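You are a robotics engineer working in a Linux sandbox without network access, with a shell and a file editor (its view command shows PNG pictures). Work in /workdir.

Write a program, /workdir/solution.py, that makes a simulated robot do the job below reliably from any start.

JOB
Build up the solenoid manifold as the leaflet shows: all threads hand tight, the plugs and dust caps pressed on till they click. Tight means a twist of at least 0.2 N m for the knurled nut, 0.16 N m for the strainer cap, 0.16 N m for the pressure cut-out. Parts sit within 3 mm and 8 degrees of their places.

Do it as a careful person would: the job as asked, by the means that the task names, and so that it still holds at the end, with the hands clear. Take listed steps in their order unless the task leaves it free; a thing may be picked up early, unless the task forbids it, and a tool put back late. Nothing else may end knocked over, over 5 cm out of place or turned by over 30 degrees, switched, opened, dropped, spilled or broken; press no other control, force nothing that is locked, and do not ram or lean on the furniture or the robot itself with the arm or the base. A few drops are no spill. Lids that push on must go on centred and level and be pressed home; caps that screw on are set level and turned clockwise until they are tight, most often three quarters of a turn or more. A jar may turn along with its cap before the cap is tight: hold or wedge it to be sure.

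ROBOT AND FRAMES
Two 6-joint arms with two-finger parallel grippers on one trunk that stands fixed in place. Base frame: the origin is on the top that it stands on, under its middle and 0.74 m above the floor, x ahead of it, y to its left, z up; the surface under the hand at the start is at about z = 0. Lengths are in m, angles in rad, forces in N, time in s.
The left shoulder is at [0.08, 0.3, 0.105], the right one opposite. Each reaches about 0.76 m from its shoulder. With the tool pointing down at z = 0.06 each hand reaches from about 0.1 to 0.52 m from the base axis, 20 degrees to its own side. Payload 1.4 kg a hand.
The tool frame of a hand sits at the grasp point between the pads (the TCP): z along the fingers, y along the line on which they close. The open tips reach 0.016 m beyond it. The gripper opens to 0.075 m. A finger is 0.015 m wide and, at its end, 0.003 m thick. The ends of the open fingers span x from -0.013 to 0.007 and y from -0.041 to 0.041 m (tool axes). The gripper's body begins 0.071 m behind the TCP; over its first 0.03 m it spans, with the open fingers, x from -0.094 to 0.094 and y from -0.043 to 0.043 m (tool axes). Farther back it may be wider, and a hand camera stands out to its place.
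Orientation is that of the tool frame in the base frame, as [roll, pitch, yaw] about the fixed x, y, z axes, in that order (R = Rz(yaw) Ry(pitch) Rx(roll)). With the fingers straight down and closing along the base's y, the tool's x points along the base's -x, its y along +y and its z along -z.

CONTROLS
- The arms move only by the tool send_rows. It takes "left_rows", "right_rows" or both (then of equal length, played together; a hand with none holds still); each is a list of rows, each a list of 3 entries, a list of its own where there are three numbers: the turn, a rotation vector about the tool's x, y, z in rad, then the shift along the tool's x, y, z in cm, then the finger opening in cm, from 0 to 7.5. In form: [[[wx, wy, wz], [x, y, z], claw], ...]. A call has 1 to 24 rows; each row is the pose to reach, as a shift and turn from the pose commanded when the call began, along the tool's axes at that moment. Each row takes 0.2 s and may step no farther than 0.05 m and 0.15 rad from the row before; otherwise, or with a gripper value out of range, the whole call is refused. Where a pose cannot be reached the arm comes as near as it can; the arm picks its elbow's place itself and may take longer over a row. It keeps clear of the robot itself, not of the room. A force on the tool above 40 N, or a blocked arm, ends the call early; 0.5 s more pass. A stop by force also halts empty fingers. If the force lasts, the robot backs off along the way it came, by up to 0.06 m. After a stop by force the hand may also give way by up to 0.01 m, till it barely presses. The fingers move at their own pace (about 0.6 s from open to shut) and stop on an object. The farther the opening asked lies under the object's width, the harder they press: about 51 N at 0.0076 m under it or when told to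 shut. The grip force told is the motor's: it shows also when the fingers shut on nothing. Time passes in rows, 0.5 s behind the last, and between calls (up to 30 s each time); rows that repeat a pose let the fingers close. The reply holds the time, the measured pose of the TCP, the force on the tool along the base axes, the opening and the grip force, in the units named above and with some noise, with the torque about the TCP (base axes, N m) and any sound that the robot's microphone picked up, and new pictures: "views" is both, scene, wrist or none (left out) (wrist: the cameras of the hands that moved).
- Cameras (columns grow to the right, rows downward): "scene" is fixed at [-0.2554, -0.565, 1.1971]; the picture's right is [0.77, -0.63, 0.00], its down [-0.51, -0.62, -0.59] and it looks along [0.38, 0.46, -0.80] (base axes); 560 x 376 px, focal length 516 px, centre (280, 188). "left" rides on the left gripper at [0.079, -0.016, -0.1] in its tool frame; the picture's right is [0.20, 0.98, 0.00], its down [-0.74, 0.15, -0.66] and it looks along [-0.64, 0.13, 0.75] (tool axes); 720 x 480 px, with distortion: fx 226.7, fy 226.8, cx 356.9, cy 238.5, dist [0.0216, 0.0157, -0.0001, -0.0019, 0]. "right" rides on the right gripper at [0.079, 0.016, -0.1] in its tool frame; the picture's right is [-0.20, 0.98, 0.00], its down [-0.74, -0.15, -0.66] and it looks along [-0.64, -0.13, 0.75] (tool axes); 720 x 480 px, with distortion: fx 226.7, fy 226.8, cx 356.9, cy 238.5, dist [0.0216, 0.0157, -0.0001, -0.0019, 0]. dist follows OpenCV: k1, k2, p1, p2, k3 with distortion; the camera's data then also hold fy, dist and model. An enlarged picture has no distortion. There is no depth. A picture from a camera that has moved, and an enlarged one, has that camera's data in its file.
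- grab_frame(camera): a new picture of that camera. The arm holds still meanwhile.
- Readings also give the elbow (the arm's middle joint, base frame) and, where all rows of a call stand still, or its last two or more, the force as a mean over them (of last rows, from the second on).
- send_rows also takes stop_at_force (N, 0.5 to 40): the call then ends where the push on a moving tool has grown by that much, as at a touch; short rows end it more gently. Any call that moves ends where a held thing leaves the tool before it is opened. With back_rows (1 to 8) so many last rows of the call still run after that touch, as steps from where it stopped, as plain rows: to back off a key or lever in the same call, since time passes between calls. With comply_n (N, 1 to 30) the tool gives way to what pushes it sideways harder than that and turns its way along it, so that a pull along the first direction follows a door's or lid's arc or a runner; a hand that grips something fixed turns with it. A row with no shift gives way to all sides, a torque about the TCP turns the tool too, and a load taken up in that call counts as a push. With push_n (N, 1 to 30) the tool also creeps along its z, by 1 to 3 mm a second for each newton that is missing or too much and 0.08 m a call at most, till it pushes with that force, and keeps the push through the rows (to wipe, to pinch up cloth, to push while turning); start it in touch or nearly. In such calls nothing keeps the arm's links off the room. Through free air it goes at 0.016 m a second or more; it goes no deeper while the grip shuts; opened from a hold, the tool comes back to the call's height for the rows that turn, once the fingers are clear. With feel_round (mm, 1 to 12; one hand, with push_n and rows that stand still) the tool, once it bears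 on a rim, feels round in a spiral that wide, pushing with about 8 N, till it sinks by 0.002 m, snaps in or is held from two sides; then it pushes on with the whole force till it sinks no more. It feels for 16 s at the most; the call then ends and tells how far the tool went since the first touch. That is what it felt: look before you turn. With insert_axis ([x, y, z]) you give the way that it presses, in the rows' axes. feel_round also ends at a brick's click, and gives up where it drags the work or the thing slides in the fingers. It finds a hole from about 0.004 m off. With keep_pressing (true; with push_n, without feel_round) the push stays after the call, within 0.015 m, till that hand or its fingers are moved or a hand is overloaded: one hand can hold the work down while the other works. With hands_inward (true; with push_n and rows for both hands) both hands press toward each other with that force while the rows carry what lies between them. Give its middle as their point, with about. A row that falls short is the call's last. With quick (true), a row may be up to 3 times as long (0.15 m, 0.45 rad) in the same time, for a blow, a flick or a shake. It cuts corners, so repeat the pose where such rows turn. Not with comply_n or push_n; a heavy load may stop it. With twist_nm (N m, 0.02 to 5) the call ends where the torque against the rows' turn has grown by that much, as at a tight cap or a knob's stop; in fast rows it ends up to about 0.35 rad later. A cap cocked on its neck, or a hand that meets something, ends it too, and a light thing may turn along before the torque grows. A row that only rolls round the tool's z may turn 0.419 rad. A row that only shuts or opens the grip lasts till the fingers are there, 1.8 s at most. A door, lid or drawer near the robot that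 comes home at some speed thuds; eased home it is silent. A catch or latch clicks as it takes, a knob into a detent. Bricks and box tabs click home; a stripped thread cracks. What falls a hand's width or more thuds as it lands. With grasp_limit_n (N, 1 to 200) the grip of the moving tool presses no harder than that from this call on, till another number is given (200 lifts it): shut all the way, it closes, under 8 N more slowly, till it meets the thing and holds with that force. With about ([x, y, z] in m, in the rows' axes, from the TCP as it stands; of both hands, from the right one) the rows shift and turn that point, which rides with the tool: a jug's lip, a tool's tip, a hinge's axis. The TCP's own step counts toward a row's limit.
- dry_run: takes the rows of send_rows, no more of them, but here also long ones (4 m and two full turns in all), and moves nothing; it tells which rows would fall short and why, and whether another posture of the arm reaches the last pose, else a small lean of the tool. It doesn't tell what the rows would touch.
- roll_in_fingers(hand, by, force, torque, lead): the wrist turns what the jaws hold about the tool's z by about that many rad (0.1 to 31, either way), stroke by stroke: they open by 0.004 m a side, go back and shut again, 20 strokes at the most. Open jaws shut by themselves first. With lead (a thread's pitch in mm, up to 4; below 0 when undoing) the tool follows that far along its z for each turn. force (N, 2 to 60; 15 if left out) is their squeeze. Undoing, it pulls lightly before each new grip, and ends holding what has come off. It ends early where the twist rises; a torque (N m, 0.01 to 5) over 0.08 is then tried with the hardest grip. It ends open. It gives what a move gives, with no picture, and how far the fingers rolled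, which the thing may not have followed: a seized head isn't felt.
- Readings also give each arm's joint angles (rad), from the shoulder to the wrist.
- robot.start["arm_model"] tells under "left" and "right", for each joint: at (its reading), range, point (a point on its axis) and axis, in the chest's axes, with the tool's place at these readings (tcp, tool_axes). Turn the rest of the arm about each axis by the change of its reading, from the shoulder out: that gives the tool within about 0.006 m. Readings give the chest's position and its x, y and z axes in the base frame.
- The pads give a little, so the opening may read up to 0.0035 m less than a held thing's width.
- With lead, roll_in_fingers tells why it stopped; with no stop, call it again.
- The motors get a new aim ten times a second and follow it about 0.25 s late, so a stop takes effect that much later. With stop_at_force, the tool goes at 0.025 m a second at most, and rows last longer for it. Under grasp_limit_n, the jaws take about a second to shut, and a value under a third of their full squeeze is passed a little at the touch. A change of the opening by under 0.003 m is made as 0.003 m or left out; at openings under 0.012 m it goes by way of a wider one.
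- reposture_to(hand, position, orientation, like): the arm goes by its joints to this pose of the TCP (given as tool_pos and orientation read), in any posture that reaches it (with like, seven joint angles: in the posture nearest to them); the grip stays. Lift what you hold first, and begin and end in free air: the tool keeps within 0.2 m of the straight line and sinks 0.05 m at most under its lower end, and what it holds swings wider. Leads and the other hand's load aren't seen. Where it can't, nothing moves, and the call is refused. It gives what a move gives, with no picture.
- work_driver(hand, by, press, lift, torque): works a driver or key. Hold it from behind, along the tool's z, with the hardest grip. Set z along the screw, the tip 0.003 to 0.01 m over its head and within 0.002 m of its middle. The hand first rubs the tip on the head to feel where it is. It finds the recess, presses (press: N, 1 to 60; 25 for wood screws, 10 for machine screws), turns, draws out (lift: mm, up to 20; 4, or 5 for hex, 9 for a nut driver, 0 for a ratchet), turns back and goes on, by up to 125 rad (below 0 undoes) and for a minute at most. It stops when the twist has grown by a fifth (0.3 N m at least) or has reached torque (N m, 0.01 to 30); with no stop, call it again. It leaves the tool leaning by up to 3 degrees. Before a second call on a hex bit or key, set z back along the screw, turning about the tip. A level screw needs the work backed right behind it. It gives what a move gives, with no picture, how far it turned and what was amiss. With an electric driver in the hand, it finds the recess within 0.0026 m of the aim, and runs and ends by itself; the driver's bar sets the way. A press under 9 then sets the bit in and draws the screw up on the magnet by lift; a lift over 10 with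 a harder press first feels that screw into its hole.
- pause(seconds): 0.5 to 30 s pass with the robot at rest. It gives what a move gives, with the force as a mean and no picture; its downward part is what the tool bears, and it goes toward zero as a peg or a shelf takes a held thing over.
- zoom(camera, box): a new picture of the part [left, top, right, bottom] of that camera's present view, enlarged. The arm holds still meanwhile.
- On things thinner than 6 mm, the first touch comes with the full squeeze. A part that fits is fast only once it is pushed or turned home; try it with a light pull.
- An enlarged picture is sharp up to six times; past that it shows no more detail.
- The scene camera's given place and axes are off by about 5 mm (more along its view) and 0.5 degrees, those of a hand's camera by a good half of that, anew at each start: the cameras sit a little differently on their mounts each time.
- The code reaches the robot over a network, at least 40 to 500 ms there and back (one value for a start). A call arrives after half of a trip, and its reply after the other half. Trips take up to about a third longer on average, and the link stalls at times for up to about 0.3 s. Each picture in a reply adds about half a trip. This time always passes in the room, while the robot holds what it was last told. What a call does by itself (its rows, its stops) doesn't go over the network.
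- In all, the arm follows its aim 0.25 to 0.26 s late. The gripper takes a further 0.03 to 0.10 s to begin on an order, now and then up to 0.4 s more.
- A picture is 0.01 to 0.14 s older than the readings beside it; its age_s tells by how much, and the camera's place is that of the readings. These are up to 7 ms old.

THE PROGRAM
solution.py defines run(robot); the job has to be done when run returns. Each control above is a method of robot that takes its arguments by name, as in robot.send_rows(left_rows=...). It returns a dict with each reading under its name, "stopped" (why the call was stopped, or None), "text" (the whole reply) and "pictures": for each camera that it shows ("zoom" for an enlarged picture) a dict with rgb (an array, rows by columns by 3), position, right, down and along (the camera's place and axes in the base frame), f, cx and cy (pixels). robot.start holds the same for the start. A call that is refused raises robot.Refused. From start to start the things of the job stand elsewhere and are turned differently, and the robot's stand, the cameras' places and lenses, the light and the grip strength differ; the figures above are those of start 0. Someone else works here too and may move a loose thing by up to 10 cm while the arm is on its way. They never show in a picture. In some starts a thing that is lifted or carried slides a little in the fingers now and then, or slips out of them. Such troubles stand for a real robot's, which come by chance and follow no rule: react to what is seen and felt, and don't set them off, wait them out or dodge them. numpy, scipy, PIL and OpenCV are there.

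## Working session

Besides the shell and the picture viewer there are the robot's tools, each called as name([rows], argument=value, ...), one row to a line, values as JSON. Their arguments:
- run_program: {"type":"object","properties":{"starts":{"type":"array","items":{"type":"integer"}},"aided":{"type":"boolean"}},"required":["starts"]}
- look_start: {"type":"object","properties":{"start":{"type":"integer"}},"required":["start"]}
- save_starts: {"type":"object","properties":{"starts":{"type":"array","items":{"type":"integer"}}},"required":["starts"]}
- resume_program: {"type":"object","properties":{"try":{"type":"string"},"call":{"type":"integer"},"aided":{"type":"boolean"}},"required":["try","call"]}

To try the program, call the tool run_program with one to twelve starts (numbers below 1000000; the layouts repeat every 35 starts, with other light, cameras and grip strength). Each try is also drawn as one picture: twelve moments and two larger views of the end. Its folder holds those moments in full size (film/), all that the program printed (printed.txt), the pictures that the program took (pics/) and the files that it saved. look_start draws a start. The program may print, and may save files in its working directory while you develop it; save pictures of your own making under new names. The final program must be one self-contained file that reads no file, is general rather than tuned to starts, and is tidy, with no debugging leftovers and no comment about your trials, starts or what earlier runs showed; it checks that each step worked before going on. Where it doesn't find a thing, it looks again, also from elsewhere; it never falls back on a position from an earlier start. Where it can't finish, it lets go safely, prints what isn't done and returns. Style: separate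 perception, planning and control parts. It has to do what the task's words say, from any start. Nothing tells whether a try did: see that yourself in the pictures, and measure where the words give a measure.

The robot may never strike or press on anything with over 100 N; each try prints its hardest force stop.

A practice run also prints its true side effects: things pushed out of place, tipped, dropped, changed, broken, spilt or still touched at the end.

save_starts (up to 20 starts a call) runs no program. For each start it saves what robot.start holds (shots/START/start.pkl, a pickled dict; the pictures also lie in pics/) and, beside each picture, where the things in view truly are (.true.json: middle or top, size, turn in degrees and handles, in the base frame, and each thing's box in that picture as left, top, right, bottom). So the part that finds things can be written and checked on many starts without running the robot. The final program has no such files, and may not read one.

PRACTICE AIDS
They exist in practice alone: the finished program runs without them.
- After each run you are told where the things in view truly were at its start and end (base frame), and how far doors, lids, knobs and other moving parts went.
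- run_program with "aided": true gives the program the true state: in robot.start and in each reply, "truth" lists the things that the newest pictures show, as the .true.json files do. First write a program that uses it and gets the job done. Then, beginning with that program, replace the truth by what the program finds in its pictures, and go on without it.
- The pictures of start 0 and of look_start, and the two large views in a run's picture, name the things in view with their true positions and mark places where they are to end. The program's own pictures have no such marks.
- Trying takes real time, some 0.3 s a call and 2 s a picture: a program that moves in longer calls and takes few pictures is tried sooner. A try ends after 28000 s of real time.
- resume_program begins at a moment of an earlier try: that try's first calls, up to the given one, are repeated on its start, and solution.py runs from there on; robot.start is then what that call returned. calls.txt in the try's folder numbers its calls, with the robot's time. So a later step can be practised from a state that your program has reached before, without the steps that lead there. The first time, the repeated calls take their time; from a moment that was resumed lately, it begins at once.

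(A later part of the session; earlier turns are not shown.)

```bash
cd /workdir && cat src/c_kinematics.py src/d_vision.py
```

```text
# =====================================================================================================================
# Kinematics
# =====================================================================================================================

REAL_JOINTS = [0, 1, 3, 4, 5, 6]
UPRIGHT = np.array([0, 0, 0, 0, np.pi / 2, 0])


class Chain:
    """One arm's joints: a turntable, three parallel pitch joints, a yaw joint and a roll joint."""

    def __init__(self, model, chest):
        self.limits = np.array(model["range"])[REAL_JOINTS]
        self.at = np.array(model["at"])[REAL_JOINTS]
        self.points = np.array(model["point"])[REAL_JOINTS] + chest
        self.axes = unit(np.array(model["axis"])[REAL_JOINTS])
        self.tool = pose(model["tcp"] + chest, Rotation.from_matrix(np.transpose(model["tool_axes"])).as_matrix())
        links = self.links(UPRIGHT[None])[0]
        self.points = np.array([apply(link, point) for link, point in zip(links, self.points)])
        self.axes = np.round([link[:3, :3] @ axis for link, axis in zip(links, self.axes)])
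        self.tool = pose((links[5] @ self.tool)[:3, 3])
        self.at, self.base = UPRIGHT, self.points[0, :2]
        self.wrist = np.array([self.points[5, 0], self.base[1], self.points[4, 2]])

    def links(self, joints):
        """For each row of joint angles, how each of the six links has moved from the model's posture."""
        moved, result = np.eye(4), []
        for point, axis, angle in zip(self.points, self.axes, (joints - self.at).T):
            cross = np.cross(np.eye(3), axis)
            step = np.tile(np.eye(4), (len(joints), 1, 1))
            step[:, :3, :3] += np.sin(angle)[:, None, None] * cross + (1 - np.cos(angle))[:, None, None] * (cross @ cross)
            step[:, :3, 3] = point - step[:, :3, :3] @ point
            moved = moved @ step
            result.append(moved)
        return np.stack(result, 1)

    def forward(self, joints):
        tools = self.links(np.atleast_2d(joints))[:, 5] @ self.tool
        return tools if np.ndim(joints) == 2 else tools[0]

    def lines(self, joints):
        """A point on each joint's axis, the axes, and the tool's pose."""
        links = self.links(joints[None])[0]
        points = np.einsum("kij,kj->ki", links[:, :3, :3], self.points) + links[:, :3, 3]
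        return points, np.einsum("kij,kj->ki", links[:, :3, :3], self.axes), links[5] @ self.tool

    def jacobian(self, joints):
        points, axes, tool = self.lines(joints)
        return np.r_[np.cross(axes, tool[:3, 3] - points).T, axes.T]

    def inverse(self, tools):
        """The elbow-up joint angles for each tool pose, and the least room (rad) that they leave to any limit."""
        tools = np.reshape(tools, (-1, 4, 4))
        turn = tools[:, :3, :3]
        wrist = tools[:, :3, 3] + turn @ (self.wrist - self.tool[:3, 3]) - np.r_[self.base, 0]
        bearing = np.arctan2(wrist[:, 1], wrist[:, 0])
        local = Rotation.from_rotvec(-bearing[:, None] * Z).as_matrix() @ turn
        pitch = np.arctan2(local[:, 0, 2], local[:, 2, 2])
        pitch = (pitch + np.pi / 2) % (2 * np.pi) - np.pi / 2
        yaw, roll = -np.arcsin(np.clip(local[:, 1, 2], -1, 1)), np.arctan2(local[:, 1, 0], local[:, 1, 1])
        flat = self.points[:, 2] + 1j * (self.points[:, 0] - self.base[0])
        upper, fore, hand = flat[2] - flat[1], flat[3] - flat[2], self.wrist[2] - flat[3].real
        span = wrist[:, 2] + 1j * np.hypot(wrist[:, 0], wrist[:, 1]) - hand * np.exp(1j * pitch) - flat[1]
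        cosine = (abs(span) ** 2 - abs(upper) ** 2 - abs(fore) ** 2) / (2 * abs(upper) * abs(fore))
        bend = np.arccos(np.clip(cosine, -1, 1))
        elbow = bend - np.angle(fore / upper)
        shoulder = np.angle(span / (upper + fore * np.exp(1j * elbow)))
        joints = UPRIGHT + np.c_[bearing, shoulder, elbow, pitch - shoulder - elbow, yaw, roll] * self.axes.sum(1)
        return joints, np.minimum(self.room(joints), np.where(cosine < 1, bend - 0.35, -1))

    def room(self, joints):
        return np.minimum(joints - self.limits[:, 0], self.limits[:, 1] - joints).min(-1)

    def joints_at(self, tool):
        return self.inverse(tool)[0][0]


def tool_reading(reply, side):
    return pose(reply[side + "_tool_pos"], Rotation.from_euler("xyz", reply[side + "_orientation"]).as_matrix())
# =====================================================================================================================
# Perception, one picture at a time: colours, rendering, and fitting a known shape to what is seen
# =====================================================================================================================


def colour_features(rgb):
    logs = np.log(rgb.astype(np.float32) + 8)
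    return np.stack([logs[..., 0] - logs[..., 1], logs[..., 2] - logs[..., 1], logs.mean(-1)], -1)


@functools.cache
def colour_table():
    """For a grid of colours relative to the bench's wood, how plausible each class is, from 0 to 1."""
    grid = np.stack(np.meshgrid(*[np.linspace(-2, 2, 81)] * 3, indexing="ij"), -1).astype(np.float32)
    density = np.zeros((ANY, *grid.shape[:3]), np.float32)
    for colour, modes in COLOUR_MODES.items():
        for share, mean, spread in modes:
            density[colour] += share / np.prod(spread) * (1 + (((grid - mean) / spread) ** 2).sum(-1) / 8) ** -5.5
    plausible = np.minimum(1, 1.5 * np.sqrt(density / np.maximum(density.max(0), 1e-3)))
    return np.concatenate([plausible, np.ones((1, *grid.shape[:3]), np.float32)])


class View:
    """A picture without distortion, with its camera's pose and the parts of the robot that hide some of it."""

    def __init__(self, picture):
        self.rgb, self.f, self.centre = picture["rgb"], picture["f"], np.array([picture["cx"], picture["cy"]]) - 0.5
        axes = np.array([picture["right"], picture["down"], picture["along"]]).T
        self.camera = pose(picture["position"], Rotation.from_matrix(axes).as_matrix())
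        self.size = np.array(self.rgb.shape[1::-1])
        self.tone = cv2.GaussianBlur(self.rgb.astype(np.float32), (0, 0), 0.7)
        self.robot, self.wood = [], np.array([0.24, -0.38, 4.9])

    @property
    def eye(self):
        return self.camera[:3, 3]

    def weigh_wood(self, bodies, guess):
        """Takes the colour of the bare bench, against which all others are judged, from where no body hides it."""
        pixels = np.stack(np.meshgrid(*[np.linspace(8, size - 8, 30) for size in self.size]), -1).reshape(-1, 2)
        rays = self.rays(pixels)
        bare = (cast([*bodies, *self.robot], self.eye, rays)[1] == WOOD) & (rays[:, 2] < -0.1)
        features, self.wood = colour_features(self.tone[self.index(pixels[bare])]), guess
        for spread in (0.14, 0.1, 0.06, 0.04):
            weights = np.exp(-0.5 * (((features - self.wood) / [spread, 1.5 * spread, 0.4]) ** 2).sum(1))
            self.wood = (weights @ features + guess) / (weights.sum() + 1)

    def plausible(self):
        """Classes by rows by columns: how well each pixel's colour suits each class."""
        cells = np.clip(np.rint((colour_features(self.tone) - self.wood + 2) * 20), 0, 80).astype(int)
        return colour_table()[:, cells[..., 0], cells[..., 1], cells[..., 2]]

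    def project(self, points):
        local = apply(inv(self.camera), points)
        return self.f * local[..., :2] / np.maximum(local[..., 2:], 1e-3) + self.centre

    def scale(self, point):
        """Pixels to the metre at a point."""
        return self.f / max(apply(inv(self.camera), point)[2], 0.03)

    def rays(self, pixels):
        flat = (np.reshape(pixels, (-1, 2)) - self.centre) / self.f
        return unit(np.c_[flat, np.ones(len(flat))]) @ self.camera[:3, :3].T

    def on_plane(self, pixels, height):
        rays = self.rays(pixels)
        return self.eye + rays * (height - self.eye[2]) / np.minimum(rays[:, 2:], -1e-3)

    def inside(self, pixels, margin=3):
        return ((pixels >= margin) & (pixels < self.size - 1 - margin)).all(-1)

    def index(self, pixels):
        cells = np.clip(np.rint(pixels), 0, self.size - 1).astype(int)
        return cells[..., 1], cells[..., 0]

    def suits(self, colours, pixels):
        return self.plausible[(colours, *self.index(pixels))]


def cast(bodies, eye, rays, blank=WOOD):
    """For each unit ray the distance, the colour class and the normal of the nearest surface."""
    depth, normal = np.full(len(rays), 9.0), np.zeros((len(rays), 3))
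    colour = np.where((rays[:, 2] > -0.05) & (blank == WOOD), ANY, blank)
    for body in bodies:
        toward = body.middle - eye
        along = rays @ toward
        near = np.flatnonzero(toward @ toward - np.maximum(along, 0) ** 2 < body.shape.radius ** 2)
        local_eye, local_rays = apply(inv(body.frame), eye), rays[near] @ body.frame[:3, :3]
        for solid in body.shape.solids if len(near) else ():
            which, far, face = solid.hit(local_eye, local_rays)
            nearer = far < depth[near[which]]
            which = near[which[nearer]]
            depth[which], colour[which] = far[nearer], solid.colour
            normal[which] = solid.normals[face[nearer]] @ body.frame[:3, :3].T
    return depth, colour, normal


class Outline:
    """Points along the edges of a body that should show in a view, with the colours on their two sides."""

    def __init__(self, view, body, others, most=600):
        local_eye = apply(inv(body.frame), view.eye)
        ends = np.concatenate([solid.corners[solid.edges[solid.outline(local_eye)]]
                               for solid in body.shape.solids if solid.sharp])
        ends = ends[(apply(inv(view.camera) @ body.frame, ends)[..., 2] > 0.02).all(1)]
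        tips = view.project(apply(body.frame, ends))
        seen = ((tips.max(1) > 0) & (tips.min(1) < view.size)).all(1)
        ends, tips = ends[seen], tips[seen]
        lengths = np.linalg.norm(tips[:, 1] - tips[:, 0], axis=1)
        marks = np.arange(1, lengths.sum(), np.clip(lengths.sum() / (4 * most), 3, 8))
        edge = np.searchsorted(np.cumsum(lengths), marks)
        share = (np.cumsum(lengths)[edge] - marks) / lengths[edge]
        points = ends[edge, 1] + share[:, None] * (ends[edge, 0] - ends[edge, 1])
        pixels = view.project(apply(body.frame, points))
        across = unit(tips[edge, 1] - tips[edge, 0]) @ [[0, 1], [-1, 0]]
        rays = view.rays([pixels, pixels - 1.5 * across, pixels + 1.5 * across])
        depth, colour, normal = (a.reshape(3, len(points), *a.shape[1:])
                                 for a in cast([body, *others, *view.robot], view.eye, rays))
        folded = ((normal[1] * normal[2]).sum(1) < 0.85) & (colour[1] != DARK)
        shown = (view.inside(pixels, 5) & (depth[0] > np.linalg.norm(points - local_eye, axis=1) - 0.6 * MM)
                 & ((colour[1] != colour[2]) | folded))
        self.view, self.points, self.across, self.colours = view, points[shown], across[shown], colour[1:, shown]
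        self.pixels, self.weights = pixels[shown], np.where(colour[1] != colour[2], 1, 0.2)[shown]

    def strength(self, shifts):
        """Points by shifts: how much the picture looks like each edge that far from where it is expected."""
        view, across = self.view, self.across[:, None]
        pixels = self.pixels[:, None] + shifts
        before, after = (sum(cv2.remap(view.tone, (pixels + side * across + k * across @ [[0, 1], [-1, 0]])
                                       .astype(np.float32), None, cv2.INTER_LINEAR, borderMode=cv2.BORDER_REPLICATE)
                             for k in (-0.8, 0.8)) for side in (-1, 1))
        step = (after - before) / ((after + before) / 2 + 50)
        mean = step.mean(2)
        contrast = np.sqrt(mean ** 2 + 3 * ((step - mean[..., None]) ** 2).sum(2))
        suited = [0.25 + 0.75 * view.suits(colour[:, None], pixels + side * across)
                  for colour, side in zip(self.colours, (-2.5, 2.5))]
        return contrast, suited[0] * suited[1]

    def best_shift(self, reach):
        """The shift of the whole outline in the picture that suits it best, and how well."""
        steps = np.linspace(-reach, reach, 2 * int(min(reach / 2, 14)) + 1)
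        shifts = np.stack(np.meshgrid(steps, steps), -1).reshape(-1, 2)
        contrast, suited = self.strength(shifts)
        merit = (np.minimum(contrast / 0.15, 1) * suited).mean(0) * (1 - 0.1 * ((shifts / reach) ** 2).sum(1))
        return shifts[merit.argmax()], merit.max()

    def offsets(self, reach):
        """How far across each point the real edge lies, and how sure that is."""
        steps = np.arange(-reach - 1, reach + 2)
        contrast, suited = self.strength(steps[:, None] * self.across[:, None])
        left, middle, right = contrast[:, :-2], contrast[:, 1:-1], contrast[:, 2:]
        offset = steps[1:-1] + np.clip(0.5 * (right - left) / (2 * middle - right - left + 1e-9), -0.5, 0.5)
        peak = ((middle >= left) & (middle > right)) * suited[:, 1:-1]
        best = (peak * np.minimum(middle, 0.4) ** 0.7 * np.exp(-(offset / reach) ** 2)).argmax(1)
        rows = np.arange(len(best))
        return offset[rows, best], (np.minimum(1, middle / 0.15) * peak)[rows, best]

    def gradient(self, frame):
        """How far each point moves across its edge in the picture for a step of the body's frame."""
        view, world = self.view, apply(frame, self.points)
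        local = apply(inv(view.camera), world)
        slope = np.c_[self.across, -(self.across * local[:, :2]).sum(1) / local[:, 2]] * view.f / local[:, 2:]
        slope = slope @ view.camera[:3, :3].T
        return np.c_[slope, np.cross(world - frame[:3, 3], slope)]


Fit = collections.namedtuple("Fit", "frame quality information count")


def fit(view, body, others, spread, reach, start=None):
    """The pose that suits a body's edges best, given the covariance of its present one and a search width (px)."""
    prior, frame = np.linalg.inv(spread), body.frame if start is None else start
    result = Fit(frame, 0.0, np.zeros((6, 6)), 0)
    for width in ([reach] if reach > 6 else []) + [6, 4, 3, 3]:
        outline = Outline(view, Body(body.shape, frame), others)
        if len(outline.points) < 12:
            return result
        if width > 6:
            offset, sure = outline.across @ outline.best_shift(width)[0], np.ones(len(outline.points))
        else:
            offset, sure = outline.offsets(width)
        slope, step = outline.gradient(frame), np.zeros(6)
        worth = min(0.5, 60 / len(offset)) / max(1, width / 3) ** 2
        for _ in range(6):
            weights = worth * sure / (1 + ((offset - slope @ step) / max(1, width / 3) / (1 + 99 * (width > 6))) ** 2) ** 2
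            information = slope.T @ (slope * weights[:, None])
            step = np.linalg.solve(information + prior, slope.T @ (weights * offset) - prior @ difference(frame, body.frame))
        frame = nudged(frame, step)
        quality = np.average(sure * (np.abs(offset - slope @ step) < 1.3), weights=outline.weights)
        result = Fit(frame, quality, information, len(offset))
    return result


Match = collections.namedtuple("Match", "frame gain odds quality shown")


def match(view, shape, frames, others, reach):
    """Renders poses of a shape and slides them over the picture by up to reach (m); gives the best of each.

    The gain is the area (square mm) that the shape explains better than the other bodies and the bench do; the odds
    are the same as a share of the shape's visible area."""
    middle = apply(frames[0], shape.middle)
    cell, half = shape.radius / 17, 21
    slide, pitch = int(reach / cell) + 1, cell * view.scale(middle)
    steps = np.arange(-half - slide, half + slide + 1) * pitch
    pixels = view.project(middle) + np.stack(np.meshgrid(steps, steps), -1)
    depth, behind, _ = cast([*others, *view.robot], view.eye, view.rays(pixels))
    depth, behind = depth.reshape(pixels.shape[:2]), behind.reshape(pixels.shape[:2])
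    shown = view.inside(pixels) & (depth > np.linalg.norm(middle - view.eye) - min(shape.radius, 0.03))
    suits = sum(view.suits(slice(None), pixels + pitch * np.array(corner))
                for corner in itertools.product((-0.25, 0.25), repeat=2)) / 4
    square = np.ones((3, 3), np.uint8)
    known = np.max([suits[c] * cv2.dilate(np.uint8(behind == c), square) for c in np.unique(behind)], axis=0)
    rays = view.rays(pixels[slide:-slide, slide:-slide])
    drawn = np.array([cast([Body(shape, frame)], view.eye, rays, blank=-1)[1] for frame in frames])
    inner = drawn >= 0
    rim = np.array([cv2.dilate(np.uint8(mask).reshape(2 * half + 1, -1), square, iterations=3).ravel()
                    for mask in inner]) & ~inner

    def total(values, masks):
        windows = np.lib.stride_tricks.sliding_window_view(np.float32(values * shown), (2 * half + 1,) * 2)
        return windows.reshape(-1, masks.shape[1]) @ np.float32(masks.T)

    agreed = sum(total(suits[c], drawn == c) for c in np.unique(drawn[inner]))
    area, stray = total(1, inner), total(1 - known, rim)
    better = agreed - total(known, inner)
    gain, odds = (better - 0.5 * stray) * (cell / MM) ** 2, better / (area + 1)
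    quality = np.minimum(agreed / (area + 1), 1 - stray / (total(1, rim) + 1))
    matches = []
    for k, best in enumerate(gain.argmax(0)):
        centre = apply(frames[k], shape.middle)
        shift = (np.array(divmod(best, 2 * slide + 1))[::-1] - slide) * pitch
        moved = shifted(frames[k], view.on_plane(view.project(centre) + shift, centre[2])[0] - centre)
        matches.append(Match(moved, gain[best, k], odds[best, k], quality[best, k], area[best, k] / (inner[k].sum() + 1)))
    return sorted(matches, key=lambda found: -found.gain)
```

```bash
cd /workdir && cat src/e_belief.py src/f_world.py
```

```text
# =====================================================================================================================
# Perception over time: one Kalman filter for the errors of the arms and cameras and for the poses of all things
# =====================================================================================================================

BELIEF_SIZE = 6 * 34


class Uncertain:
    """A pose, with the slope that tells how it moves with the belief's errors."""

    def __init__(self, frame, slope=None):
        self.frame, self.slope = frame, np.zeros((6, BELIEF_SIZE)) if slope is None else slope

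    def __matmul__(self, other):
        frame = self.frame @ other.frame
        return Uncertain(frame, carrying(frame[:3, 3] - self.frame[:3, 3]) @ self.slope
                         + turning(self.frame) @ other.slope)

    def inverse(self):
        return Uncertain(inv(self.frame), -turning(self.frame).T @ carrying(-self.frame[:3, 3]) @ self.slope)


class Belief:
    """Entries of six numbers each, poses or joint vectors, with the joint covariance of their errors."""

    def __init__(self):
        self.values, self.slots, self.covariance = {}, {}, np.zeros((BELIEF_SIZE, BELIEF_SIZE))

    def put(self, key, value, spread, slope=None):
        """Sets an entry whose error is the slope times the errors so far, plus new noise."""
        slot = self.slots.setdefault(key, slice(6 * len(self.slots), 6 * len(self.slots) + 6))
        slope = np.zeros((6, BELIEF_SIZE)) if slope is None else slope
        rows = slope @ self.covariance
        self.covariance[slot], self.covariance[:, slot] = rows, rows.T
        self.covariance[slot, slot] = rows @ slope.T + spread
        self.values[key] = value

    def slope(self, key):
        return np.eye(BELIEF_SIZE)[self.slots[key]]

    def pose(self, key):
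        return Uncertain(self.values[key], self.slope(key))

    def spread(self, uncertain):
        return uncertain.slope @ self.covariance @ uncertain.slope.T

    def observe(self, predict, measured, information, evidence):
        """Takes in a pose that was measured, with its information and the information vector left over at it."""
        before, step = dict(self.values), np.zeros(BELIEF_SIZE)
        for _ in range(3):
            expected = predict()
            shared = self.covariance @ expected.slope.T
            gain = shared @ np.linalg.inv(np.eye(6) + information @ expected.slope @ shared)
            step = gain @ (information @ (difference(measured, expected.frame) + expected.slope @ step) + evidence)
            for key, slot in self.slots.items():
                self.values[key] = nudged(before[key], step[slot]) if before[key].ndim == 2 else before[key] + step[slot]
        self.covariance -= gain @ information @ shared.T
        self.covariance = (self.covariance + self.covariance.T) / 2


class ArmModel:
    """Where an arm truly is for given joint readings: offsets, gearing, sag, a displaced foot, and a local slack."""

    MIDDLE = np.array([0, 0.5, 1.2, 1.0, np.pi / 2, 0])
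    MASSES = [(1, 1.5, (20, 0, 237)), (2, 1.0, (-10, 0, 490)), (3, 0.45, (-60, 0, 650)), (4, 0.4, (-40, 0, 723)),
              (5, 0.75, (-31, 0, 769))]
    SLACK = spread_of(0.6 * MM, 0.2 * DEG)

    def __init__(self, belief, side, start):
        self.belief, self.side = belief, side
        self.chain = Chain(start["arm_model"][side], np.array(start["chest position"]))
        self.foot = pose([*self.chain.base, 0])
        self.mount = inv(tool_reading(start, side)) @ View(start["pictures"][side]).camera
        self.camera_y = round(self.mount[1, 3] / MM)
        self.last_seen = self.chain.joints_at(tool_reading(start, side))
        for name, value, spread in (
                ("offset", np.zeros(6), np.eye(6) * 0.04 ** 2), ("gearing", np.zeros(6), np.eye(6) * 0.006 ** 2),
                ("sag", np.array([0, 1, 1, 6, 6, 6]) * 1e-3, np.diag(np.array([0.01, 1, 1, 5, 5, 5]) * 1e-3) ** 2),
                ("foot", self.foot, spread_of(1.5 * MM, 0.3 * DEG)), ("slack", np.eye(4), self.SLACK),
                ("mount", self.mount, spread_of(3 * MM, 0.25 * DEG))):
            belief.put((side, name), value, spread)

    def entry(self, name):
        return self.belief.values[self.side, name]

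    def weights(self, joints):
        """The torque that gravity puts on each joint, for rows of joint angles."""
        links, chain = self.chain.links(joints), self.chain
        points = np.einsum("nkij,kj->nki", links[..., :3, :3], chain.points) + links[..., :3, 3]
        axes, torques = np.einsum("nkij,kj->nki", links[..., :3, :3], chain.axes), np.zeros((len(joints), 6))
        for link, mass, place in self.MASSES:
            arms = (links[:, link] @ self.foot @ np.r_[np.array(place) * MM, 1])[:, None, :3] - points
            torques[:, :link + 1] += 9.81 * mass * (axes[..., 1] * arms[..., 0] - axes[..., 0] * arms[..., 1])[:, :link + 1]
        return torques

    def error(self, joints):
        return (self.entry("offset") + self.entry("gearing") * (joints - self.MIDDLE)
                + self.entry("sag") * self.weights(joints))

    def links(self, joints):
        """For rows of readings, the true poses of the links about the foot, and of the tool."""
        links = self.entry("foot") @ inv(self.foot) @ self.chain.links(joints + self.error(joints))
        return links @ self.foot, links[:, 5] @ self.chain.tool @ self.entry("slack")

    def tool(self, joints):
        """The tool's true pose at a reading."""
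        true = joints + self.error(joints[None])[0]
        slopes = [self.belief.slope((self.side, name)) * np.reshape(factor, (-1, 1)) for name, factor in
                  (("offset", 1), ("gearing", joints - self.MIDDLE), ("sag", self.weights(joints[None])))]
        reach = Uncertain(inv(self.foot) @ self.chain.forward(true), self.chain.jacobian(true) @ sum(slopes))
        return self.belief.pose((self.side, "foot")) @ reach @ self.belief.pose((self.side, "slack"))

    def camera(self, joints):
        return self.tool(joints) @ self.belief.pose((self.side, "mount"))

    def inverse(self, tools):
        """The readings at which the tool truly has these poses, and the room that they leave to the limits."""
        joints, room = self.chain.inverse(self.foot @ inv(self.entry("foot")) @ tools @ inv(self.entry("slack")))
        near = np.flatnonzero(room > 0)
        joints[near] -= self.error(joints[near] - self.entry("offset"))
        room[near] = np.minimum(room[near], self.chain.room(joints[near]))
        return joints, room

    def forget_slack(self, joints):
        """The slack that was learnt in one posture holds only near it."""
        kept = np.exp(-np.linalg.norm((joints - self.last_seen) * [1, 1, 1, 1, 1, 0.5]) / 1.2)
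        key, self.last_seen = (self.side, "slack"), joints
        self.belief.put(key, nudged(np.eye(4), kept * difference(self.entry("slack"), np.eye(4))),
                        (1 - kept ** 2) * self.SLACK, kept * self.belief.slope(key))
# =====================================================================================================================
# Perception: what is known of the bench, and how pictures add to it
# =====================================================================================================================

SIDES = ("left", "right")
STOCK = [STRAINER, RED_CAP, BLUE_CAP, STRAINER_CAP, CUT_OUT, *[RING] * 3, BLUE_COIL, GREEN_COIL, RED_COIL, *[NUT] * 3,
         *[PLUG] * 3]
KINDS = list(dict.fromkeys(STOCK))


class Thing:
    """Something with a pose in the belief, relative to its parent: "bench", "manifold", a hand, or None if unknown."""

    def __init__(self, shape, kind=None):
        self.shape, self.kind, self.parent = shape, kind, None
        self.last_place = None


class World:
    """The robot's state and all things, as far as they have been found."""

    def __init__(self, start):
        self.belief = Belief()
        self.models = {side: ArmModel(self.belief, side, start) for side in SIDES}
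        self.joints, self.gaps = {}, {}
        self.read(start)
        self.scene_camera = View(start["pictures"]["scene"]).camera
        self.belief.put("scene", self.scene_camera, spread_of(np.array([5, 5, 10]) * MM, 0.5 * DEG, self.scene_camera))
        self.manifold, self.leaflet = Thing(MANIFOLD), Thing(LEAFLET)
        self.parts = [Thing(kind.shape, kind) for kind in STOCK]

    def read(self, reply):
        for side in SIDES:
            self.joints[side] = self.models[side].chain.joints_at(tool_reading(reply, side))
            self.gaps[side] = reply[side + "_grip_width"]

    def origin(self, parent):
        if parent in SIDES:
            return self.models[parent].tool(self.joints[parent])
        return self.pose(self.manifold) if parent == "manifold" else Uncertain(np.eye(4))

    def pose(self, thing):
        return self.origin(thing.parent) @ self.belief.pose(thing)

    def frame(self, thing):
        return self.pose(thing).frame

    def put(self, thing, parent, frame, spread):
        """Says where a thing is, relative to its parent."""
        thing.parent = parent
        self.belief.put(thing, frame, spread)

    def attach(self, part, side, intended):
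        """Notes a grasp that was meant to hold a part at a pose in the hand; the pads centre and square it."""
        deviation = self.origin(side).inverse() @ self.pose(part) @ Uncertain(inv(intended))
        free = np.array([1, 0, 1, 0, 1, 0])
        held = Uncertain(nudged(np.eye(4), free * difference(deviation.frame, np.eye(4))),
                         free[:, None] * deviation.slope) @ Uncertain(intended)
        part.parent = side
        self.belief.put(part, held.frame, grip_spread(held.frame, 0.7 * MM, 2 * DEG), held.slope)

    def lose(self, part):
        part.last_place, part.parent = self.frame(part)[:3, 3], None

    def held(self, side):
        return next((part for part in self.parts if part.parent == side), None)

    def missing(self):
        return [part for part in self.parts if part.parent is None]

    def standing(self, without=None):
        """The robot's parts that never move, without one side's pedestal if asked."""
        return [Body(MAST, np.eye(4)), *[Body(FOOT_PLATE, model.foot) for model in self.models.values()],
                *[Body(PEDESTAL, model.foot) for side, model in self.models.items() if side != without]]

    def arm_bodies(self, side, joints=None):
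        model = self.models[side]
        links, tools = model.links((self.joints[side] if joints is None else joints)[None])
        return [*[Body(shape, links[0, link]) for link, shape in LIMB_SHAPES.items()], Body(HAND, tools[0]),
                Body(finger_shape(round(self.gaps[side] / MM, 1)), tools[0])]

    def bodies(self, without=None):
        """How everything but the arms looks."""
        bodies = [Body(thing.shape, self.frame(thing)) for thing in (self.manifold, self.leaflet, *self.parts)
                  if thing.parent and thing is not without]
        if self.manifold.parent:
            bodies += [Body(shape, self.frame(self.manifold)) for shape in (HOLDER, BACKGROUND, FLOOR)]
        return bodies + self.standing()

    def obstacles(self, side, without=None, parked=False):
        """What an arm has to keep clear of, with the other arm where it is or where it parks."""
        bodies = [Body(part.kind.hull, self.frame(part)) for part in self.parts
                  if part.parent not in (None, side) and part is not without]
        if self.manifold.parent:
            bodies += [Body(shape, self.frame(self.manifold)) for shape in (MANIFOLD, HOLDER, BACKGROUND)]
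            bodies.append(Body(LEAFLET_HULL, self.frame(self.leaflet)) if self.leaflet.parent else
                          Body(LEAFLET_ROOM, self.frame(self.manifold) @ LEAFLET_PLACE))
        return bodies + self.standing(side) + self.arm_bodies(SIDES[side == "left"], PARKED if parked else None)


def model_error(view, frame, shape):
    """The covariance of the error that an imperfect model leaves in a fit: mostly along the line of sight."""
    offset = apply(frame, shape.middle) - frame[:3, 3]
    sight = frame[:3, 3] + offset - view.eye
    share, turn = (0.008, 0.8 * DEG) if shape.radius < 0.06 else (0.0015, 0.08 * DEG)
    across = 0.1 * MM + 0.2 / view.scale(view.eye + sight)
    return spread_of([across, across, across + share * np.linalg.norm(sight)], turn,
                     pose(turn=turn_between(Z, unit(sight))), offset)


def resting_spread(frame, kind, shift=30 * MM, turn=20 * DEG, flat=True):
    """The covariance of the pose of a part that rests on a level surface, or leans on something if not flat."""
    tilt = 0.3 * DEG if flat else 10 * DEG
    return spread_of([shift, shift, 0.3 * MM if flat else 3 * MM], [tilt, tilt, turn],
                     about=frame[:3, :3] @ kind.hull.middle)


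def grip_spread(frame, shift, turn):
    """The covariance of the pose of a part in the hand, which can slide and swivel between the pads."""
    return spread_of([shift, 0.15 * MM, shift], [0.5 * DEG, turn, 0.5 * DEG], about=TIP / 2 * Z - frame[:3, 3])


def resting_frames(kind, place, rests, pace=15):
    """The poses in which a part can rest at a place."""
    return [pose(place, yaw * DEG * Z) @ rest for rest in rests
            for yaw in ([0] if kind.turned and abs(rest[2, 2]) > 0.9 else range(0, 360, pace))]


class Eyes:
    """Takes pictures and brings what they show into the belief."""

    def __init__(self, robot, world):
        self.robot, self.world, self.belief = robot, world, world.belief
        self.lenses = {name: View(picture) for name, picture in robot.start["pictures"].items()}
        self.random = np.random.default_rng(0)

    def camera(self, name, joints=None):
        if name == "scene":
            return self.belief.pose("scene")
        return self.world.models[name].camera(self.world.joints[name] if joints is None else joints)

    def take(self, name, point=None, span=None):
        """A picture from a camera: all that it sees, or a span (m) about a point."""
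        lens = self.lenses[name]
        lens.camera, centre, size = self.camera(name).frame, lens.size / 2, lens.size * 1.0
        if point is not None:
            size *= np.clip(span * lens.scale(point) / size[0], 1 / 6, 1)
            centre = np.clip(lens.project(point), size / 2, lens.size - size / 2)
        box = [float(edge) for edge in (*(centre - size / 2), *(centre + size / 2))]
        return self.adopt(name, self.robot.zoom(camera=name, box=box)["pictures"]["zoom"])

    def adopt(self, name, picture):
        view = View(picture)
        view.name, view.joints = name, None
        if name == "scene":
            view.aim = inv(self.world.scene_camera) @ view.camera
        else:
            model = self.world.models[name]
            view.joints = self.world.joints[name]
            view.aim = inv(model.chain.forward(view.joints) @ model.mount) @ view.camera
            model.forget_slack(view.joints)
        self.refresh(view)
        view.weigh_wood(self.world.bodies(), self.lenses[name].wood)
        self.lenses[name].wood = 0.7 * self.lenses[name].wood + 0.3 * view.wood
        return view

    def viewpoint(self, view):
        return self.camera(view.name, view.joints) @ Uncertain(view.aim)

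    def refresh(self, view):
        view.camera = self.viewpoint(view).frame
        view.robot = [body for side in SIDES for body in self.world.arm_bodies(side)
                      if side != view.name or body.shape not in (HAND, LIMB_SHAPES[4])]
        if view.name in SIDES:
            view.robot.append(Body(PALM, self.world.origin(view.name).frame))

    def expectation(self, view, locate):
        """A function that gives a pose as it would appear if the view's camera were where it is now thought to be."""
        camera = Uncertain(view.camera)
        return lambda: camera @ (self.viewpoint(view).inverse() @ locate())

    def doubt(self, view, thing):
        """How far (m) from its expected place a thing may appear."""
        spread = self.belief.spread(self.expectation(view, lambda: self.world.pose(thing))())
        return 3 * np.sqrt(np.trace(spread[:3, :3]))

    def measure(self, view, shape, locate, others, least, starts=(None,), retries=0):
        """Fits a shape to the view near the pose that locate() gives, and takes that in if it fits well enough."""
        self.refresh(view)
        predict = self.expectation(view, locate)
        body = Body(shape, predict().frame)
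        floor = model_error(view, body.frame, shape)
        spread = self.belief.spread(predict()) + floor
        reach = np.clip(2.5 * np.sqrt(np.trace(spread[:3, :3])) * view.scale(body.middle), 6, 50)
        fits = [fit(view, body, others, spread, reach if start is None else 10, start) for start in starts]
        while retries and max(found.quality for found in fits) < least + 0.1:
            start = nudged(body.frame, np.linalg.cholesky(spread) @ self.random.normal(size=6))
            fits.append(fit(view, body, others, spread, reach, start))
            retries -= 1
        best = max(fits, key=lambda found: found.quality * min(found.count, 60))
        best = fit(view, body, others, spread, 6, best.frame)
        step = difference(best.frame, body.frame)
        surprise = step @ np.linalg.solve(spread, step)
        self.note(view, shape, best, step, surprise)
        if best.quality < least or best.count < 30 or surprise > 40:
            return False
        soften = np.linalg.inv(np.eye(6) + best.information @ floor)
        self.belief.observe(predict, best.frame, soften @ best.information, soften @ np.linalg.solve(spread, step))
        self.refresh(view)
        return True

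    def note(self, *what):
        pass

    def measure_thing(self, view, thing, least=0.4, **options):
        return self.measure(view, thing.shape, lambda: self.world.pose(thing), self.world.bodies(thing), least, **options)

    def measure_fingers(self, view):
        """Learns how a hand's camera sits from the fingers in its picture."""
        shape, side = finger_shape(round(self.world.gaps[view.name] / MM, 1)), view.name
        self.refresh(view)
        return self.measure(view, shape, lambda: self.world.origin(side), [], 0.45, retries=5)

    def find_manifold(self, view):
        """Looks for the manifold anywhere that it can stand before the robot."""
        matches = []
        for y in (-0.2, 0, 0.2):
            frames = [pose((0.35, y, 0), yaw * DEG * Z) for yaw in range(-120, -59, 5)]
            if view.inside(view.project(frames[0][:3, 3]), -40):
                matches += match(view, MANIFOLD, frames, self.world.bodies(), 0.13)[:2]
        for found in sorted(matches, key=lambda found: -found.gain)[:3]:
            self.world.put(self.world.manifold, "bench", found.frame, spread_of([0.03, 0.03, 0], [0, 0, 6 * DEG]))
            if self.measure_thing(view, self.world.manifold, 0.45, starts=[None, found.frame], retries=4):
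                return True
            self.world.manifold.parent = None
        return False

    def find_leaflet(self, view):
        world = self.world
        world.put(world.leaflet, "manifold", LEAFLET_PLACE, spread_of([60 * MM, 15 * MM, 4 * MM], [DEG, 0, 3 * DEG]))
        frame = world.frame(world.leaflet)
        starts = [frame @ pose((x * MM, y * MM, 0)) for x in range(-90, 91, 30) for y in (-10, 10)]
        if not self.measure_thing(view, world.leaflet, 0.5, starts=starts):
            world.leaflet.parent = None
        return world.leaflet.parent is not None
```

```bash
cd /workdir && cat src/g_finder.py src/h_planning.py
```

```text
# =====================================================================================================================
# Perception: finding the parts
# =====================================================================================================================

CELL = 3 * MM
GRID = np.stack(np.meshgrid(np.arange(-0.15, 0.8, CELL), np.arange(-0.9, 0.9, CELL), indexing="ij"), -1)
GRID = np.dstack([GRID, np.full(GRID.shape[:2], 12 * MM)])

Sighting = collections.namedtuple("Sighting", "kind frame gain quality shown")


class Finder:
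    """Tells which part lies where, and keeps track of how much of the bench has been looked at."""

    def __init__(self, eyes):
        self.eyes, self.world = eyes, eyes.world
        self.unseen = np.ones(GRID.shape[:2], bool)

    def restart(self):
        """Marks the whole bench as not yet looked at, except where no part can lie."""
        points = GRID.reshape(-1, 3)
        frame = self.world.frame(self.world.manifold)
        local = apply(inv(frame), points)
        free = clearances(self.world.standing(), points, np.zeros(len(points)), 0.01) > 0.005
        self.unseen = (free & (np.abs(local[:, :2] - (0, -0.03)) < (0.65, 0.35)).all(1)).reshape(GRID.shape[:2])

    def floor_at(self, place):
        """The height of what a part at this place would rest on: the bench, the manifold's plate or the holder."""
        frame = self.world.frame(self.world.manifold)
        local = apply(inv(frame), place)
        tops = [solid.middle[2] + solid.half[2] for solid in (MANIFOLD.solids[0], HOLDER.solids[0])
                if (np.abs(local - solid.middle) < solid.half)[:2].all()]
        return max(tops, default=0.0)

    def blots(self, view):
        """Places in a view whose colour nothing known explains, each with the colours that are found there."""
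        pixels = view.project(GRID)
        distance = np.linalg.norm(GRID - view.eye, axis=-1)
        inside = view.inside(pixels) & ((GRID - view.eye) @ view.camera[:3, 2] > 0.03)
        behind, depth = np.full(inside.shape, ANY), np.zeros(inside.shape)
        depth[inside], behind[inside], _ = cast([*self.world.bodies(), *view.robot], view.eye, view.rays(pixels[inside]))
        suits = np.zeros((ANY + 1, *inside.shape), np.float32)
        suits[:, inside] = view.suits(slice(None), pixels[inside])
        known = np.max([suits[c] * cv2.dilate(np.uint8(behind == c), np.ones((3, 3))) for c in np.unique(behind)], axis=0)
        clear = inside & (depth > distance - 0.01) & (view.f / distance > 450)
        self.unseen &= ~cv2.erode(np.uint8(clear), np.ones((5, 5))).astype(bool)
        colours = sorted({kind.colour for kind in KINDS})
        maps = np.array([cv2.GaussianBlur(suits[c] * (1 - known), (0, 0), 6 * MM / CELL) for c in colours])
        strength = maps.max(0)
        peaks = np.argwhere((strength == cv2.dilate(strength, np.ones((9, 9)))) & (strength > 0.15) & (depth > distance - 0.05))
        peaks = sorted(map(tuple, peaks), key=lambda peak: -strength[peak])
        return [(GRID[peak], [c for c, level in zip(colours, maps) if level[peak] > 0.4 * strength[peak]]) for peak in peaks]

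    def identify(self, view, place, kinds, reach, without=None):
        """The part that best explains the picture near a place."""
        others, sightings = self.world.bodies(without), []
        for kind in kinds:
            level = self.floor_at(place)
            for rest in kind.rests:
                centre = view.on_plane(view.project(place), level + apply(rest, kind.hull.middle)[2])[0]
                frames = resting_frames(kind, (*centre[:2], level), [rest])
                found = match(view, kind.shape, frames, others, reach)[0]
                sightings.append(Sighting(kind, found.frame, found.gain * (1 if rest is kind.rests[0] else 0.9),
                                          found.quality, found.shown))
        return max(sightings, key=lambda found: found.gain * found.quality)

    def register(self, view, part, sighting):
        """Takes a sighting as a part's pose if the part's edges bear it out."""
        self.world.put(part, "bench", sighting.frame, resting_spread(sighting.frame, part.kind))
        if not self.eyes.measure_thing(view, part, 0.3, starts=[sighting.frame]):
            part.parent = None
        return part.parent is not None

    def detect(self, view):
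        """Looks for the missing parts in a view."""
        for place, colours in self.blots(view)[:20]:
            wanted = {part.kind.colour for part in self.world.missing()}
            taken = [body.middle for body in self.world.bodies() if body.shape.radius < 0.06]
            if not wanted.intersection(colours) or any(np.linalg.norm(middle - place) < 0.015 for middle in taken):
                continue
            found = self.identify(view, place, [kind for kind in KINDS if kind.colour in colours], 0.018)
            part = next((part for part in self.world.missing() if part.kind is found.kind), None)
            self.eyes.remark(view, place, found)
            if part and found.quality > 0.55 and found.shown > 0.5 and found.gain > 100:
                self.register(view, part, found)

    def confirm(self, view, part):
        """Finds a part on the bench again near where it is thought to be."""
        middle = apply(self.world.frame(part), part.shape.middle)
        found = self.identify(view, middle, [part.kind], np.clip(self.eyes.doubt(view, part), 0.012, 0.03), part)
        self.eyes.remark(view, middle, found)
        if found.quality < 0.5 or found.shown < 0.4 or found.gain < 80:
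            return False
        return self.eyes.measure_thing(view, part, 0.45, starts=[None, found.frame]) or self.register(view, part, found)

    def confirm_held(self, view, part):
        """Measures how a part sits in the hand, also if it has slid there."""
        if self.eyes.measure_thing(view, part, 0.55):
            return True
        frame = self.world.belief.values[part]
        self.world.put(part, part.parent, frame, grip_spread(frame, 4 * MM, 8 * DEG))
        return self.eyes.measure_thing(view, part, 0.45, retries=8)
# =====================================================================================================================
# Planning: free paths, places to look from, and the grasps and stopovers that bring a part to its seat
# =====================================================================================================================

FOLDED = np.array([0, -0.1, 1.6, 1.3, np.pi / 2, 0])
PARKED = FOLDED + [-1.0, 0, 0, 0, 0, 0]
SWEEP = np.array([0.45, 0.45, 0.4, 0.28, 0.22, 0.14])  # The most that any part of the hand moves per radian of a joint.
HOVER = 45 * MM


class Space:
    """The room in which one arm moves, with its hand at an opening and perhaps a part in it."""

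    def __init__(self, world, side, gap, without=None, parked=False):
        self.model, self.obstacles = world.models[side], world.obstacles(side, without, parked)
        self.gap, self.load = gap, np.zeros((0, 4))
        if held := world.held(side):
            corners = apply(world.belief.values[held], held.kind.hull.corners)
            self.load = np.c_[corners, np.full(len(corners), 1 * MM)]
        spread = world.belief.spread(self.model.tool(world.joints[side]))
        self.margin = 0.02 + min(0.03, 2 * np.sqrt(np.trace(spread[:3, :3])))

    def distances(self, joints, gap, loaded, most):
        """For rows of joint readings, how near the arm comes to the bench and how near to anything else."""
        links, tools = self.model.links(joints)
        hand = np.r_[hand_beads(round(gap / MM), self.model.camera_y), self.load[:len(self.load) * loaded]]
        groups = [(tools, hand), *[(links[:, link], spheres) for link, spheres in LIMB_BEADS.items()]]
        centres = np.concatenate([spheres[:, :3] @ frames[:, :3, :3].transpose(0, 2, 1) + frames[:, None, :3, 3]
                                  for frames, spheres in groups], axis=1)
        radii = np.concatenate([spheres[:, 3] for _, spheres in groups])
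        apart = clearances(self.obstacles, centres.reshape(-1, 3), np.tile(radii, len(joints)), most)
        apart = apart.reshape(len(joints), -1).min(1)
        for link, (start, end, radius) in ((0, ((0, 0, 0), (0, 0, 100), 48)), (1, LIMBS[1][0])):
            local = (centres[:, :len(hand)] - links[:, link, None, :3, 3]) @ links[:, link, :3, :3] / MM
            own = (np.linalg.norm(local - np.clip(local, start, end), axis=2) - radius) * MM - hand[:, 3]
            apart = np.minimum(apart, own.min(1))
        return (centres[..., 2] - radii).min(1), apart

    def clearance(self, joints):
        return np.minimum(*self.distances(np.atleast_2d(joints), self.gap, True, self.margin + 0.02))

    @staticmethod
    def along(path, pace):
        """Postures along a path of joint waypoints, at most a pace (m) apart, and how far along each lies."""
        lengths = np.r_[0, np.cumsum(np.linalg.norm(np.diff(path, axis=0) * SWEEP, axis=1))]
        marks = np.linspace(0, lengths[-1], 2 + int(lengths[-1] / pace))
        return np.array([np.interp(marks, lengths, column) for column in np.transpose(path)]).T, marks

    def passable(self, path, ends):
        """Whether a path keeps a clearance that grows with the distance from its two ends."""
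        for pace in (0.06, 0.008):
            joints, marks = self.along(path, pace)
            needed = np.minimum(ends[0] + 0.12 * marks, ends[1] + 0.12 * (marks[-1] - marks)) - 2 * MM
            if (self.clearance(joints) < np.minimum(needed, self.margin)).any():
                return False
        return True

    def exits(self, joints):
        """Ways out of a posture into the open: straight up, toward the folded posture, or both."""
        tool = self.model.links(joints[None])[1][0]
        lifted, room = self.model.inverse(np.array([shifted(tool, height * Z) for height in (0.025, 0.05, 0.08)]))
        for way in ([joints, *lifted[:count]] for count in range(4) if (room[:count] > 0.01).all()):
            folded = np.r_[way[-1][0], FOLDED[1:5], way[-1][5]]
            yield way
            yield from ([*way, way[-1] + share * (folded - way[-1])] for share in (0.25, 0.5, 1))

    def route(self, start, goal):
        """A free path of joint waypoints, or None."""
        ends = self.clearance(np.array([start, goal]))
        paths = [np.array([*out, *back[::-1]]) for out in self.exits(start) for back in list(self.exits(goal))]
        paths.sort(key=lambda path: self.along(path, 1)[1][-1] + 0.01 * len(path))
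        random, limits = np.random.default_rng(0), self.model.chain.limits
        for attempt in range(300):
            path = paths[attempt % len(paths)].copy()
            if attempt >= min(len(paths), 120):
                path = paths[random.integers(len(paths))].copy()
                path[1:-1] += random.normal(size=path[1:-1].shape) * random.uniform(0.02, 0.25)
                path[1:-1] = np.clip(path[1:-1], limits[:, 0] + 0.05, limits[:, 1] - 0.05)
            if self.passable(path, ends):
                return path
        return None


def looking_poses(point, distances, pitches=(-30, -15, 0, 15, 30, 45)):
    """Tool poses that have a point a little beyond the finger tips, where the hand's camera sees it."""
    return np.array([pose(point, rot(yaw * DEG * Z) @ rot(pitch * DEG * Y) @ TOOL_DOWN) @ pose(-distance * Z)
                     for yaw in range(0, 360, 15) for pitch in pitches for distance in distances])


def viewpoints(world, side, point, distances, near, without=None):
    """Postures from which a hand's camera has a free and steep view of a point, the nearest to a posture first."""
    space, model = Space(world, side, world.gaps[side], parked=True), world.models[side]
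    tools = looking_poses(point, distances)
    joints, room = model.inverse(tools)
    eyes = (tools @ model.mount)[:, :3, 3]
    steepness = unit(eyes - point)[:, 2]
    costs = np.linalg.norm((joints - near) * SWEEP, axis=1) + 0.3 * np.maximum(0.8 - steepness, 0)
    bodies = [*world.bodies(without), *world.arm_bodies(SIDES[side == "left"], PARKED)]
    for k in np.argsort(costs):
        if room[k] > 0.04 and steepness[k] > 0.55 and space.clearance(joints[k])[0] > space.margin - 0.01:
            if cast(bodies, eyes[k], unit(point - eyes[k])[None])[0][0] > np.linalg.norm(point - eyes[k]) - 0.015:
                yield joints[k]


Station = collections.namedtuple("Station", "frame lift cost seated")
Hold = collections.namedtuple("Hold", "side tool width opening station cost")


class Router:
    """Finds the cheapest chain of pick-ups and set-downs, by either arm, that ends with a part at a station."""

    MOVE = 2.5  # The cost of moving the part once.
    CONTENT = 0.5  # How much worse than hoped a hold may be before others are looked into.

    def __init__(self, world, part, refused=()):
        self.world, self.part, self.kind, self.refused = world, part, part.kind, refused
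        self.spaces = [Space(world, side, WIDEST, without=part, parked=True) for side in SIDES]
        self.grasps = list(part.kind.grasps)
        if part.parent in SIDES:
            self.grasps.append(Grasp(inv(world.belief.values[part]), world.gaps[part.parent], 0))
        self.here = Station(world.frame(part), HOVER, 0, False)
        self.frames = np.array([grasp.frame for grasp in self.grasps])
        self.stations, self.costs, self.holds = [], np.zeros((0, 2, len(self.grasps))), {}

    def hopeful_costs(self, station, arm, grasps):
        """By grasps and spins: the tool poses at a station, and their costs if nothing is in the way."""
        tools = station.frame @ self.kind.spins @ self.frames[grasps, None]
        costs, model = np.full(tools.shape[:2], np.inf), self.spaces[arm].model
        level = (np.abs(tools[..., 2, 1]) < 0.3) & (tools[..., 2, 2] < -0.45)
        hand = hand_beads(40, model.camera_y)
        level[level] = (tools[level][:, 2, :3] @ hand[:, :3].T - hand[:, 3]).min(1) + tools[level][:, 2, 3] > 0.5 * MM
        if level.any():
            tilt = np.arccos(-tools[level][:, 2, 2].clip(-1, 1))
            joints, room = model.inverse(tools[level])
            room = np.minimum(room, model.inverse(pose(station.lift * Z) @ tools[level])[1])
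            way = np.linalg.norm((joints - self.world.joints[model.side]) * SWEEP, axis=1)
            costs[level] = (np.where(room > 0.015, 0.02 / np.abs(room), np.inf) + 0.1 * np.abs(joints[:, 5])
                            + (tilt / ((20 if station.seated else 60) * DEG)) ** 2 + 30 * tools[level][:, 2, 1] ** 2
                            + np.minimum(way, 0.3) * (3 if station is self.here else 0.5))
        return tools, costs + np.array([self.grasps[k].cost for k in grasps])[:, None]

    def add(self, stations):
        every = np.arange(len(self.grasps))
        self.stations += stations
        self.costs = np.r_[self.costs, [[self.hopeful_costs(station, arm, every)[1].min(1) for arm in range(2)]
                                        for station in stations]]

    def check(self, index, arm, grasp):
        """The best hold with a grasp at a station, now with regard to what is in the way."""
        station, space, width = self.stations[index], self.spaces[arm], self.grasps[grasp].width
        tools, costs = (values[0] for values in self.hopeful_costs(station, arm, [grasp]))
        best = Hold(SIDES[arm], None, width, WIDEST, station, np.inf)
        for spin in np.argsort(costs):
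            if costs[spin] >= best.cost:
                break
            tool = tools[spin]
            if any(side == best.side and np.linalg.norm(difference(tool, other) * [1, 1, 1, 0.05, 0.05, 0.05]) < 0.015
                   for side, other in self.refused):
                continue
            joints = space.model.inverse(np.array([shifted(tool, height * Z)
                                                   for height in np.linspace(0, station.lift, 5)]))[0]
            for play in (4 * MM,) if station.seated else (9 * MM, 5 * MM, 3 * MM):
                opening = min(width + 2 * play, WIDEST)
                above, apart = (values.min() for values in space.distances(joints, opening, False, 0.012))
                fingers = hand_beads(round(opening / MM), space.model.camera_y)
                own = clearances([Body(self.kind.hull, station.frame)], apply(tool, fingers[:, :3]), fingers[:, 3], 0.01)
                if above < 0.5 * MM or own.min() < 0:
                    break
                cost = costs[spin] + 3 * (1 - min(apart, play + 2 * MM, 10 * MM) / (10 * MM)) ** 2 + 0.6 * MM / above
                if apart > 0.5 * MM and cost < best.cost:
                    best = best._replace(tool=tool, opening=opening, cost=cost)
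                if apart > play:
                    break
        return best

    def cheapest(self, goals):
        """The cheapest chain by the present costs, as (station, arm, grasp) for each pick-up and set-down."""
        arrive = np.full(len(self.stations), np.inf)
        carry = np.full(self.costs.shape[1:], np.inf)
        extra = np.array([station.cost for station in self.stations])
        if self.part.parent in SIDES:
            carry[SIDES.index(self.part.parent), -1] = 0
        else:
            arrive[0] = 0
        layers, best = [], (np.inf, [])
        for _ in range(5):
            taken = None
            if np.isfinite(arrive).any():
                totals = arrive[:, None, None] + self.costs + self.MOVE
                carry, taken = totals.min(0), totals.argmin(0)
            totals = (carry + self.costs).reshape(len(arrive), -1)
            arrive = totals.min(1) + extra
            layers.append((taken, totals.argmin(1)))
            station = goals[arrive[goals].argmin()]
            if arrive[station] < best[0]:
                best = (arrive[station], [])
                for taken, brought in layers[::-1]:
                    hold = divmod(brought[station], len(self.grasps))
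                    best[1].insert(0, (station, *hold))
                    if taken is not None:
                        station = taken[hold]
                        best[1].insert(0, (station, *hold))
            arrive[[0, *goals]] = np.inf
            if np.isinf(arrive).all():
                break
        return best

    def solve(self, goals):
        """Checks only what lies on the cheapest chain, until that chain holds."""
        while True:
            cost, chain = self.cheapest(goals)
            unchecked = [link for link in chain if link not in self.holds]
            if not unchecked:
                return cost, [self.holds[link] for link in chain]
            for link in unchecked:
                self.holds[link] = self.check(*link)
                self.costs[link] = max(self.holds[link].cost - self.CONTENT, self.costs[link] - 0.2)
                if np.isinf(self.costs[link]):
                    break

    def stopovers(self, toward):
        """Stations on the free bench."""
        world, here = self.world, self.here.frame[:3, 3]
        spots = GRID[::7, ::7].reshape(-1, 3)
        reach = np.min([np.linalg.norm(spots[:, :2] - model.chain.base, axis=1) for model in world.models.values()], axis=0)
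        spots = spots[(reach > 0.16) & (reach < 0.42) & (spots[:, 0] > 0.07) & (np.abs(spots[:, 1]) < 0.55)]
        free = clearances(self.spaces[0].obstacles, spots, np.zeros(len(spots)), 0.12) - self.kind.hull.radius
        costs = 0.012 / np.maximum(free, 1e-4) + np.linalg.norm(spots - here, axis=1) + np.linalg.norm(spots - toward, axis=1)
        chosen = []
        for k in np.argsort(costs):
            apart = 0.045 if abs(spots[k, 1]) < 0.08 else 0.08
            if free[k] > 0.015 and all(np.linalg.norm(spots[k] - spots[other]) > apart for other in chosen):
                chosen.append(k)
        chosen = sorted(chosen, key=lambda k: costs[k] - 0.5 * (abs(spots[k, 1]) < 0.08))[:14]
        return [Station(frame, HOVER, costs[k], False) for k in chosen
                for frame in resting_frames(self.kind, spots[k] * (1, 1, 0), self.kind.rests, 30)]

    def plan(self, goal=None):
        """The holds that bring the part to a goal, or to any free place on the bench; empty if there are none."""
        self.add([self.here, *([goal] if goal else [])])
        if goal:
            cost, holds = self.solve([1])
            if cost < 2 * self.MOVE + 2 - self.MOVE * (self.part.parent in SIDES):
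                return holds
        self.add(self.stopovers((goal or self.here).frame[:3, 3]))
        return self.solve([1] if goal else list(range(1, len(self.stations))))[1]
```

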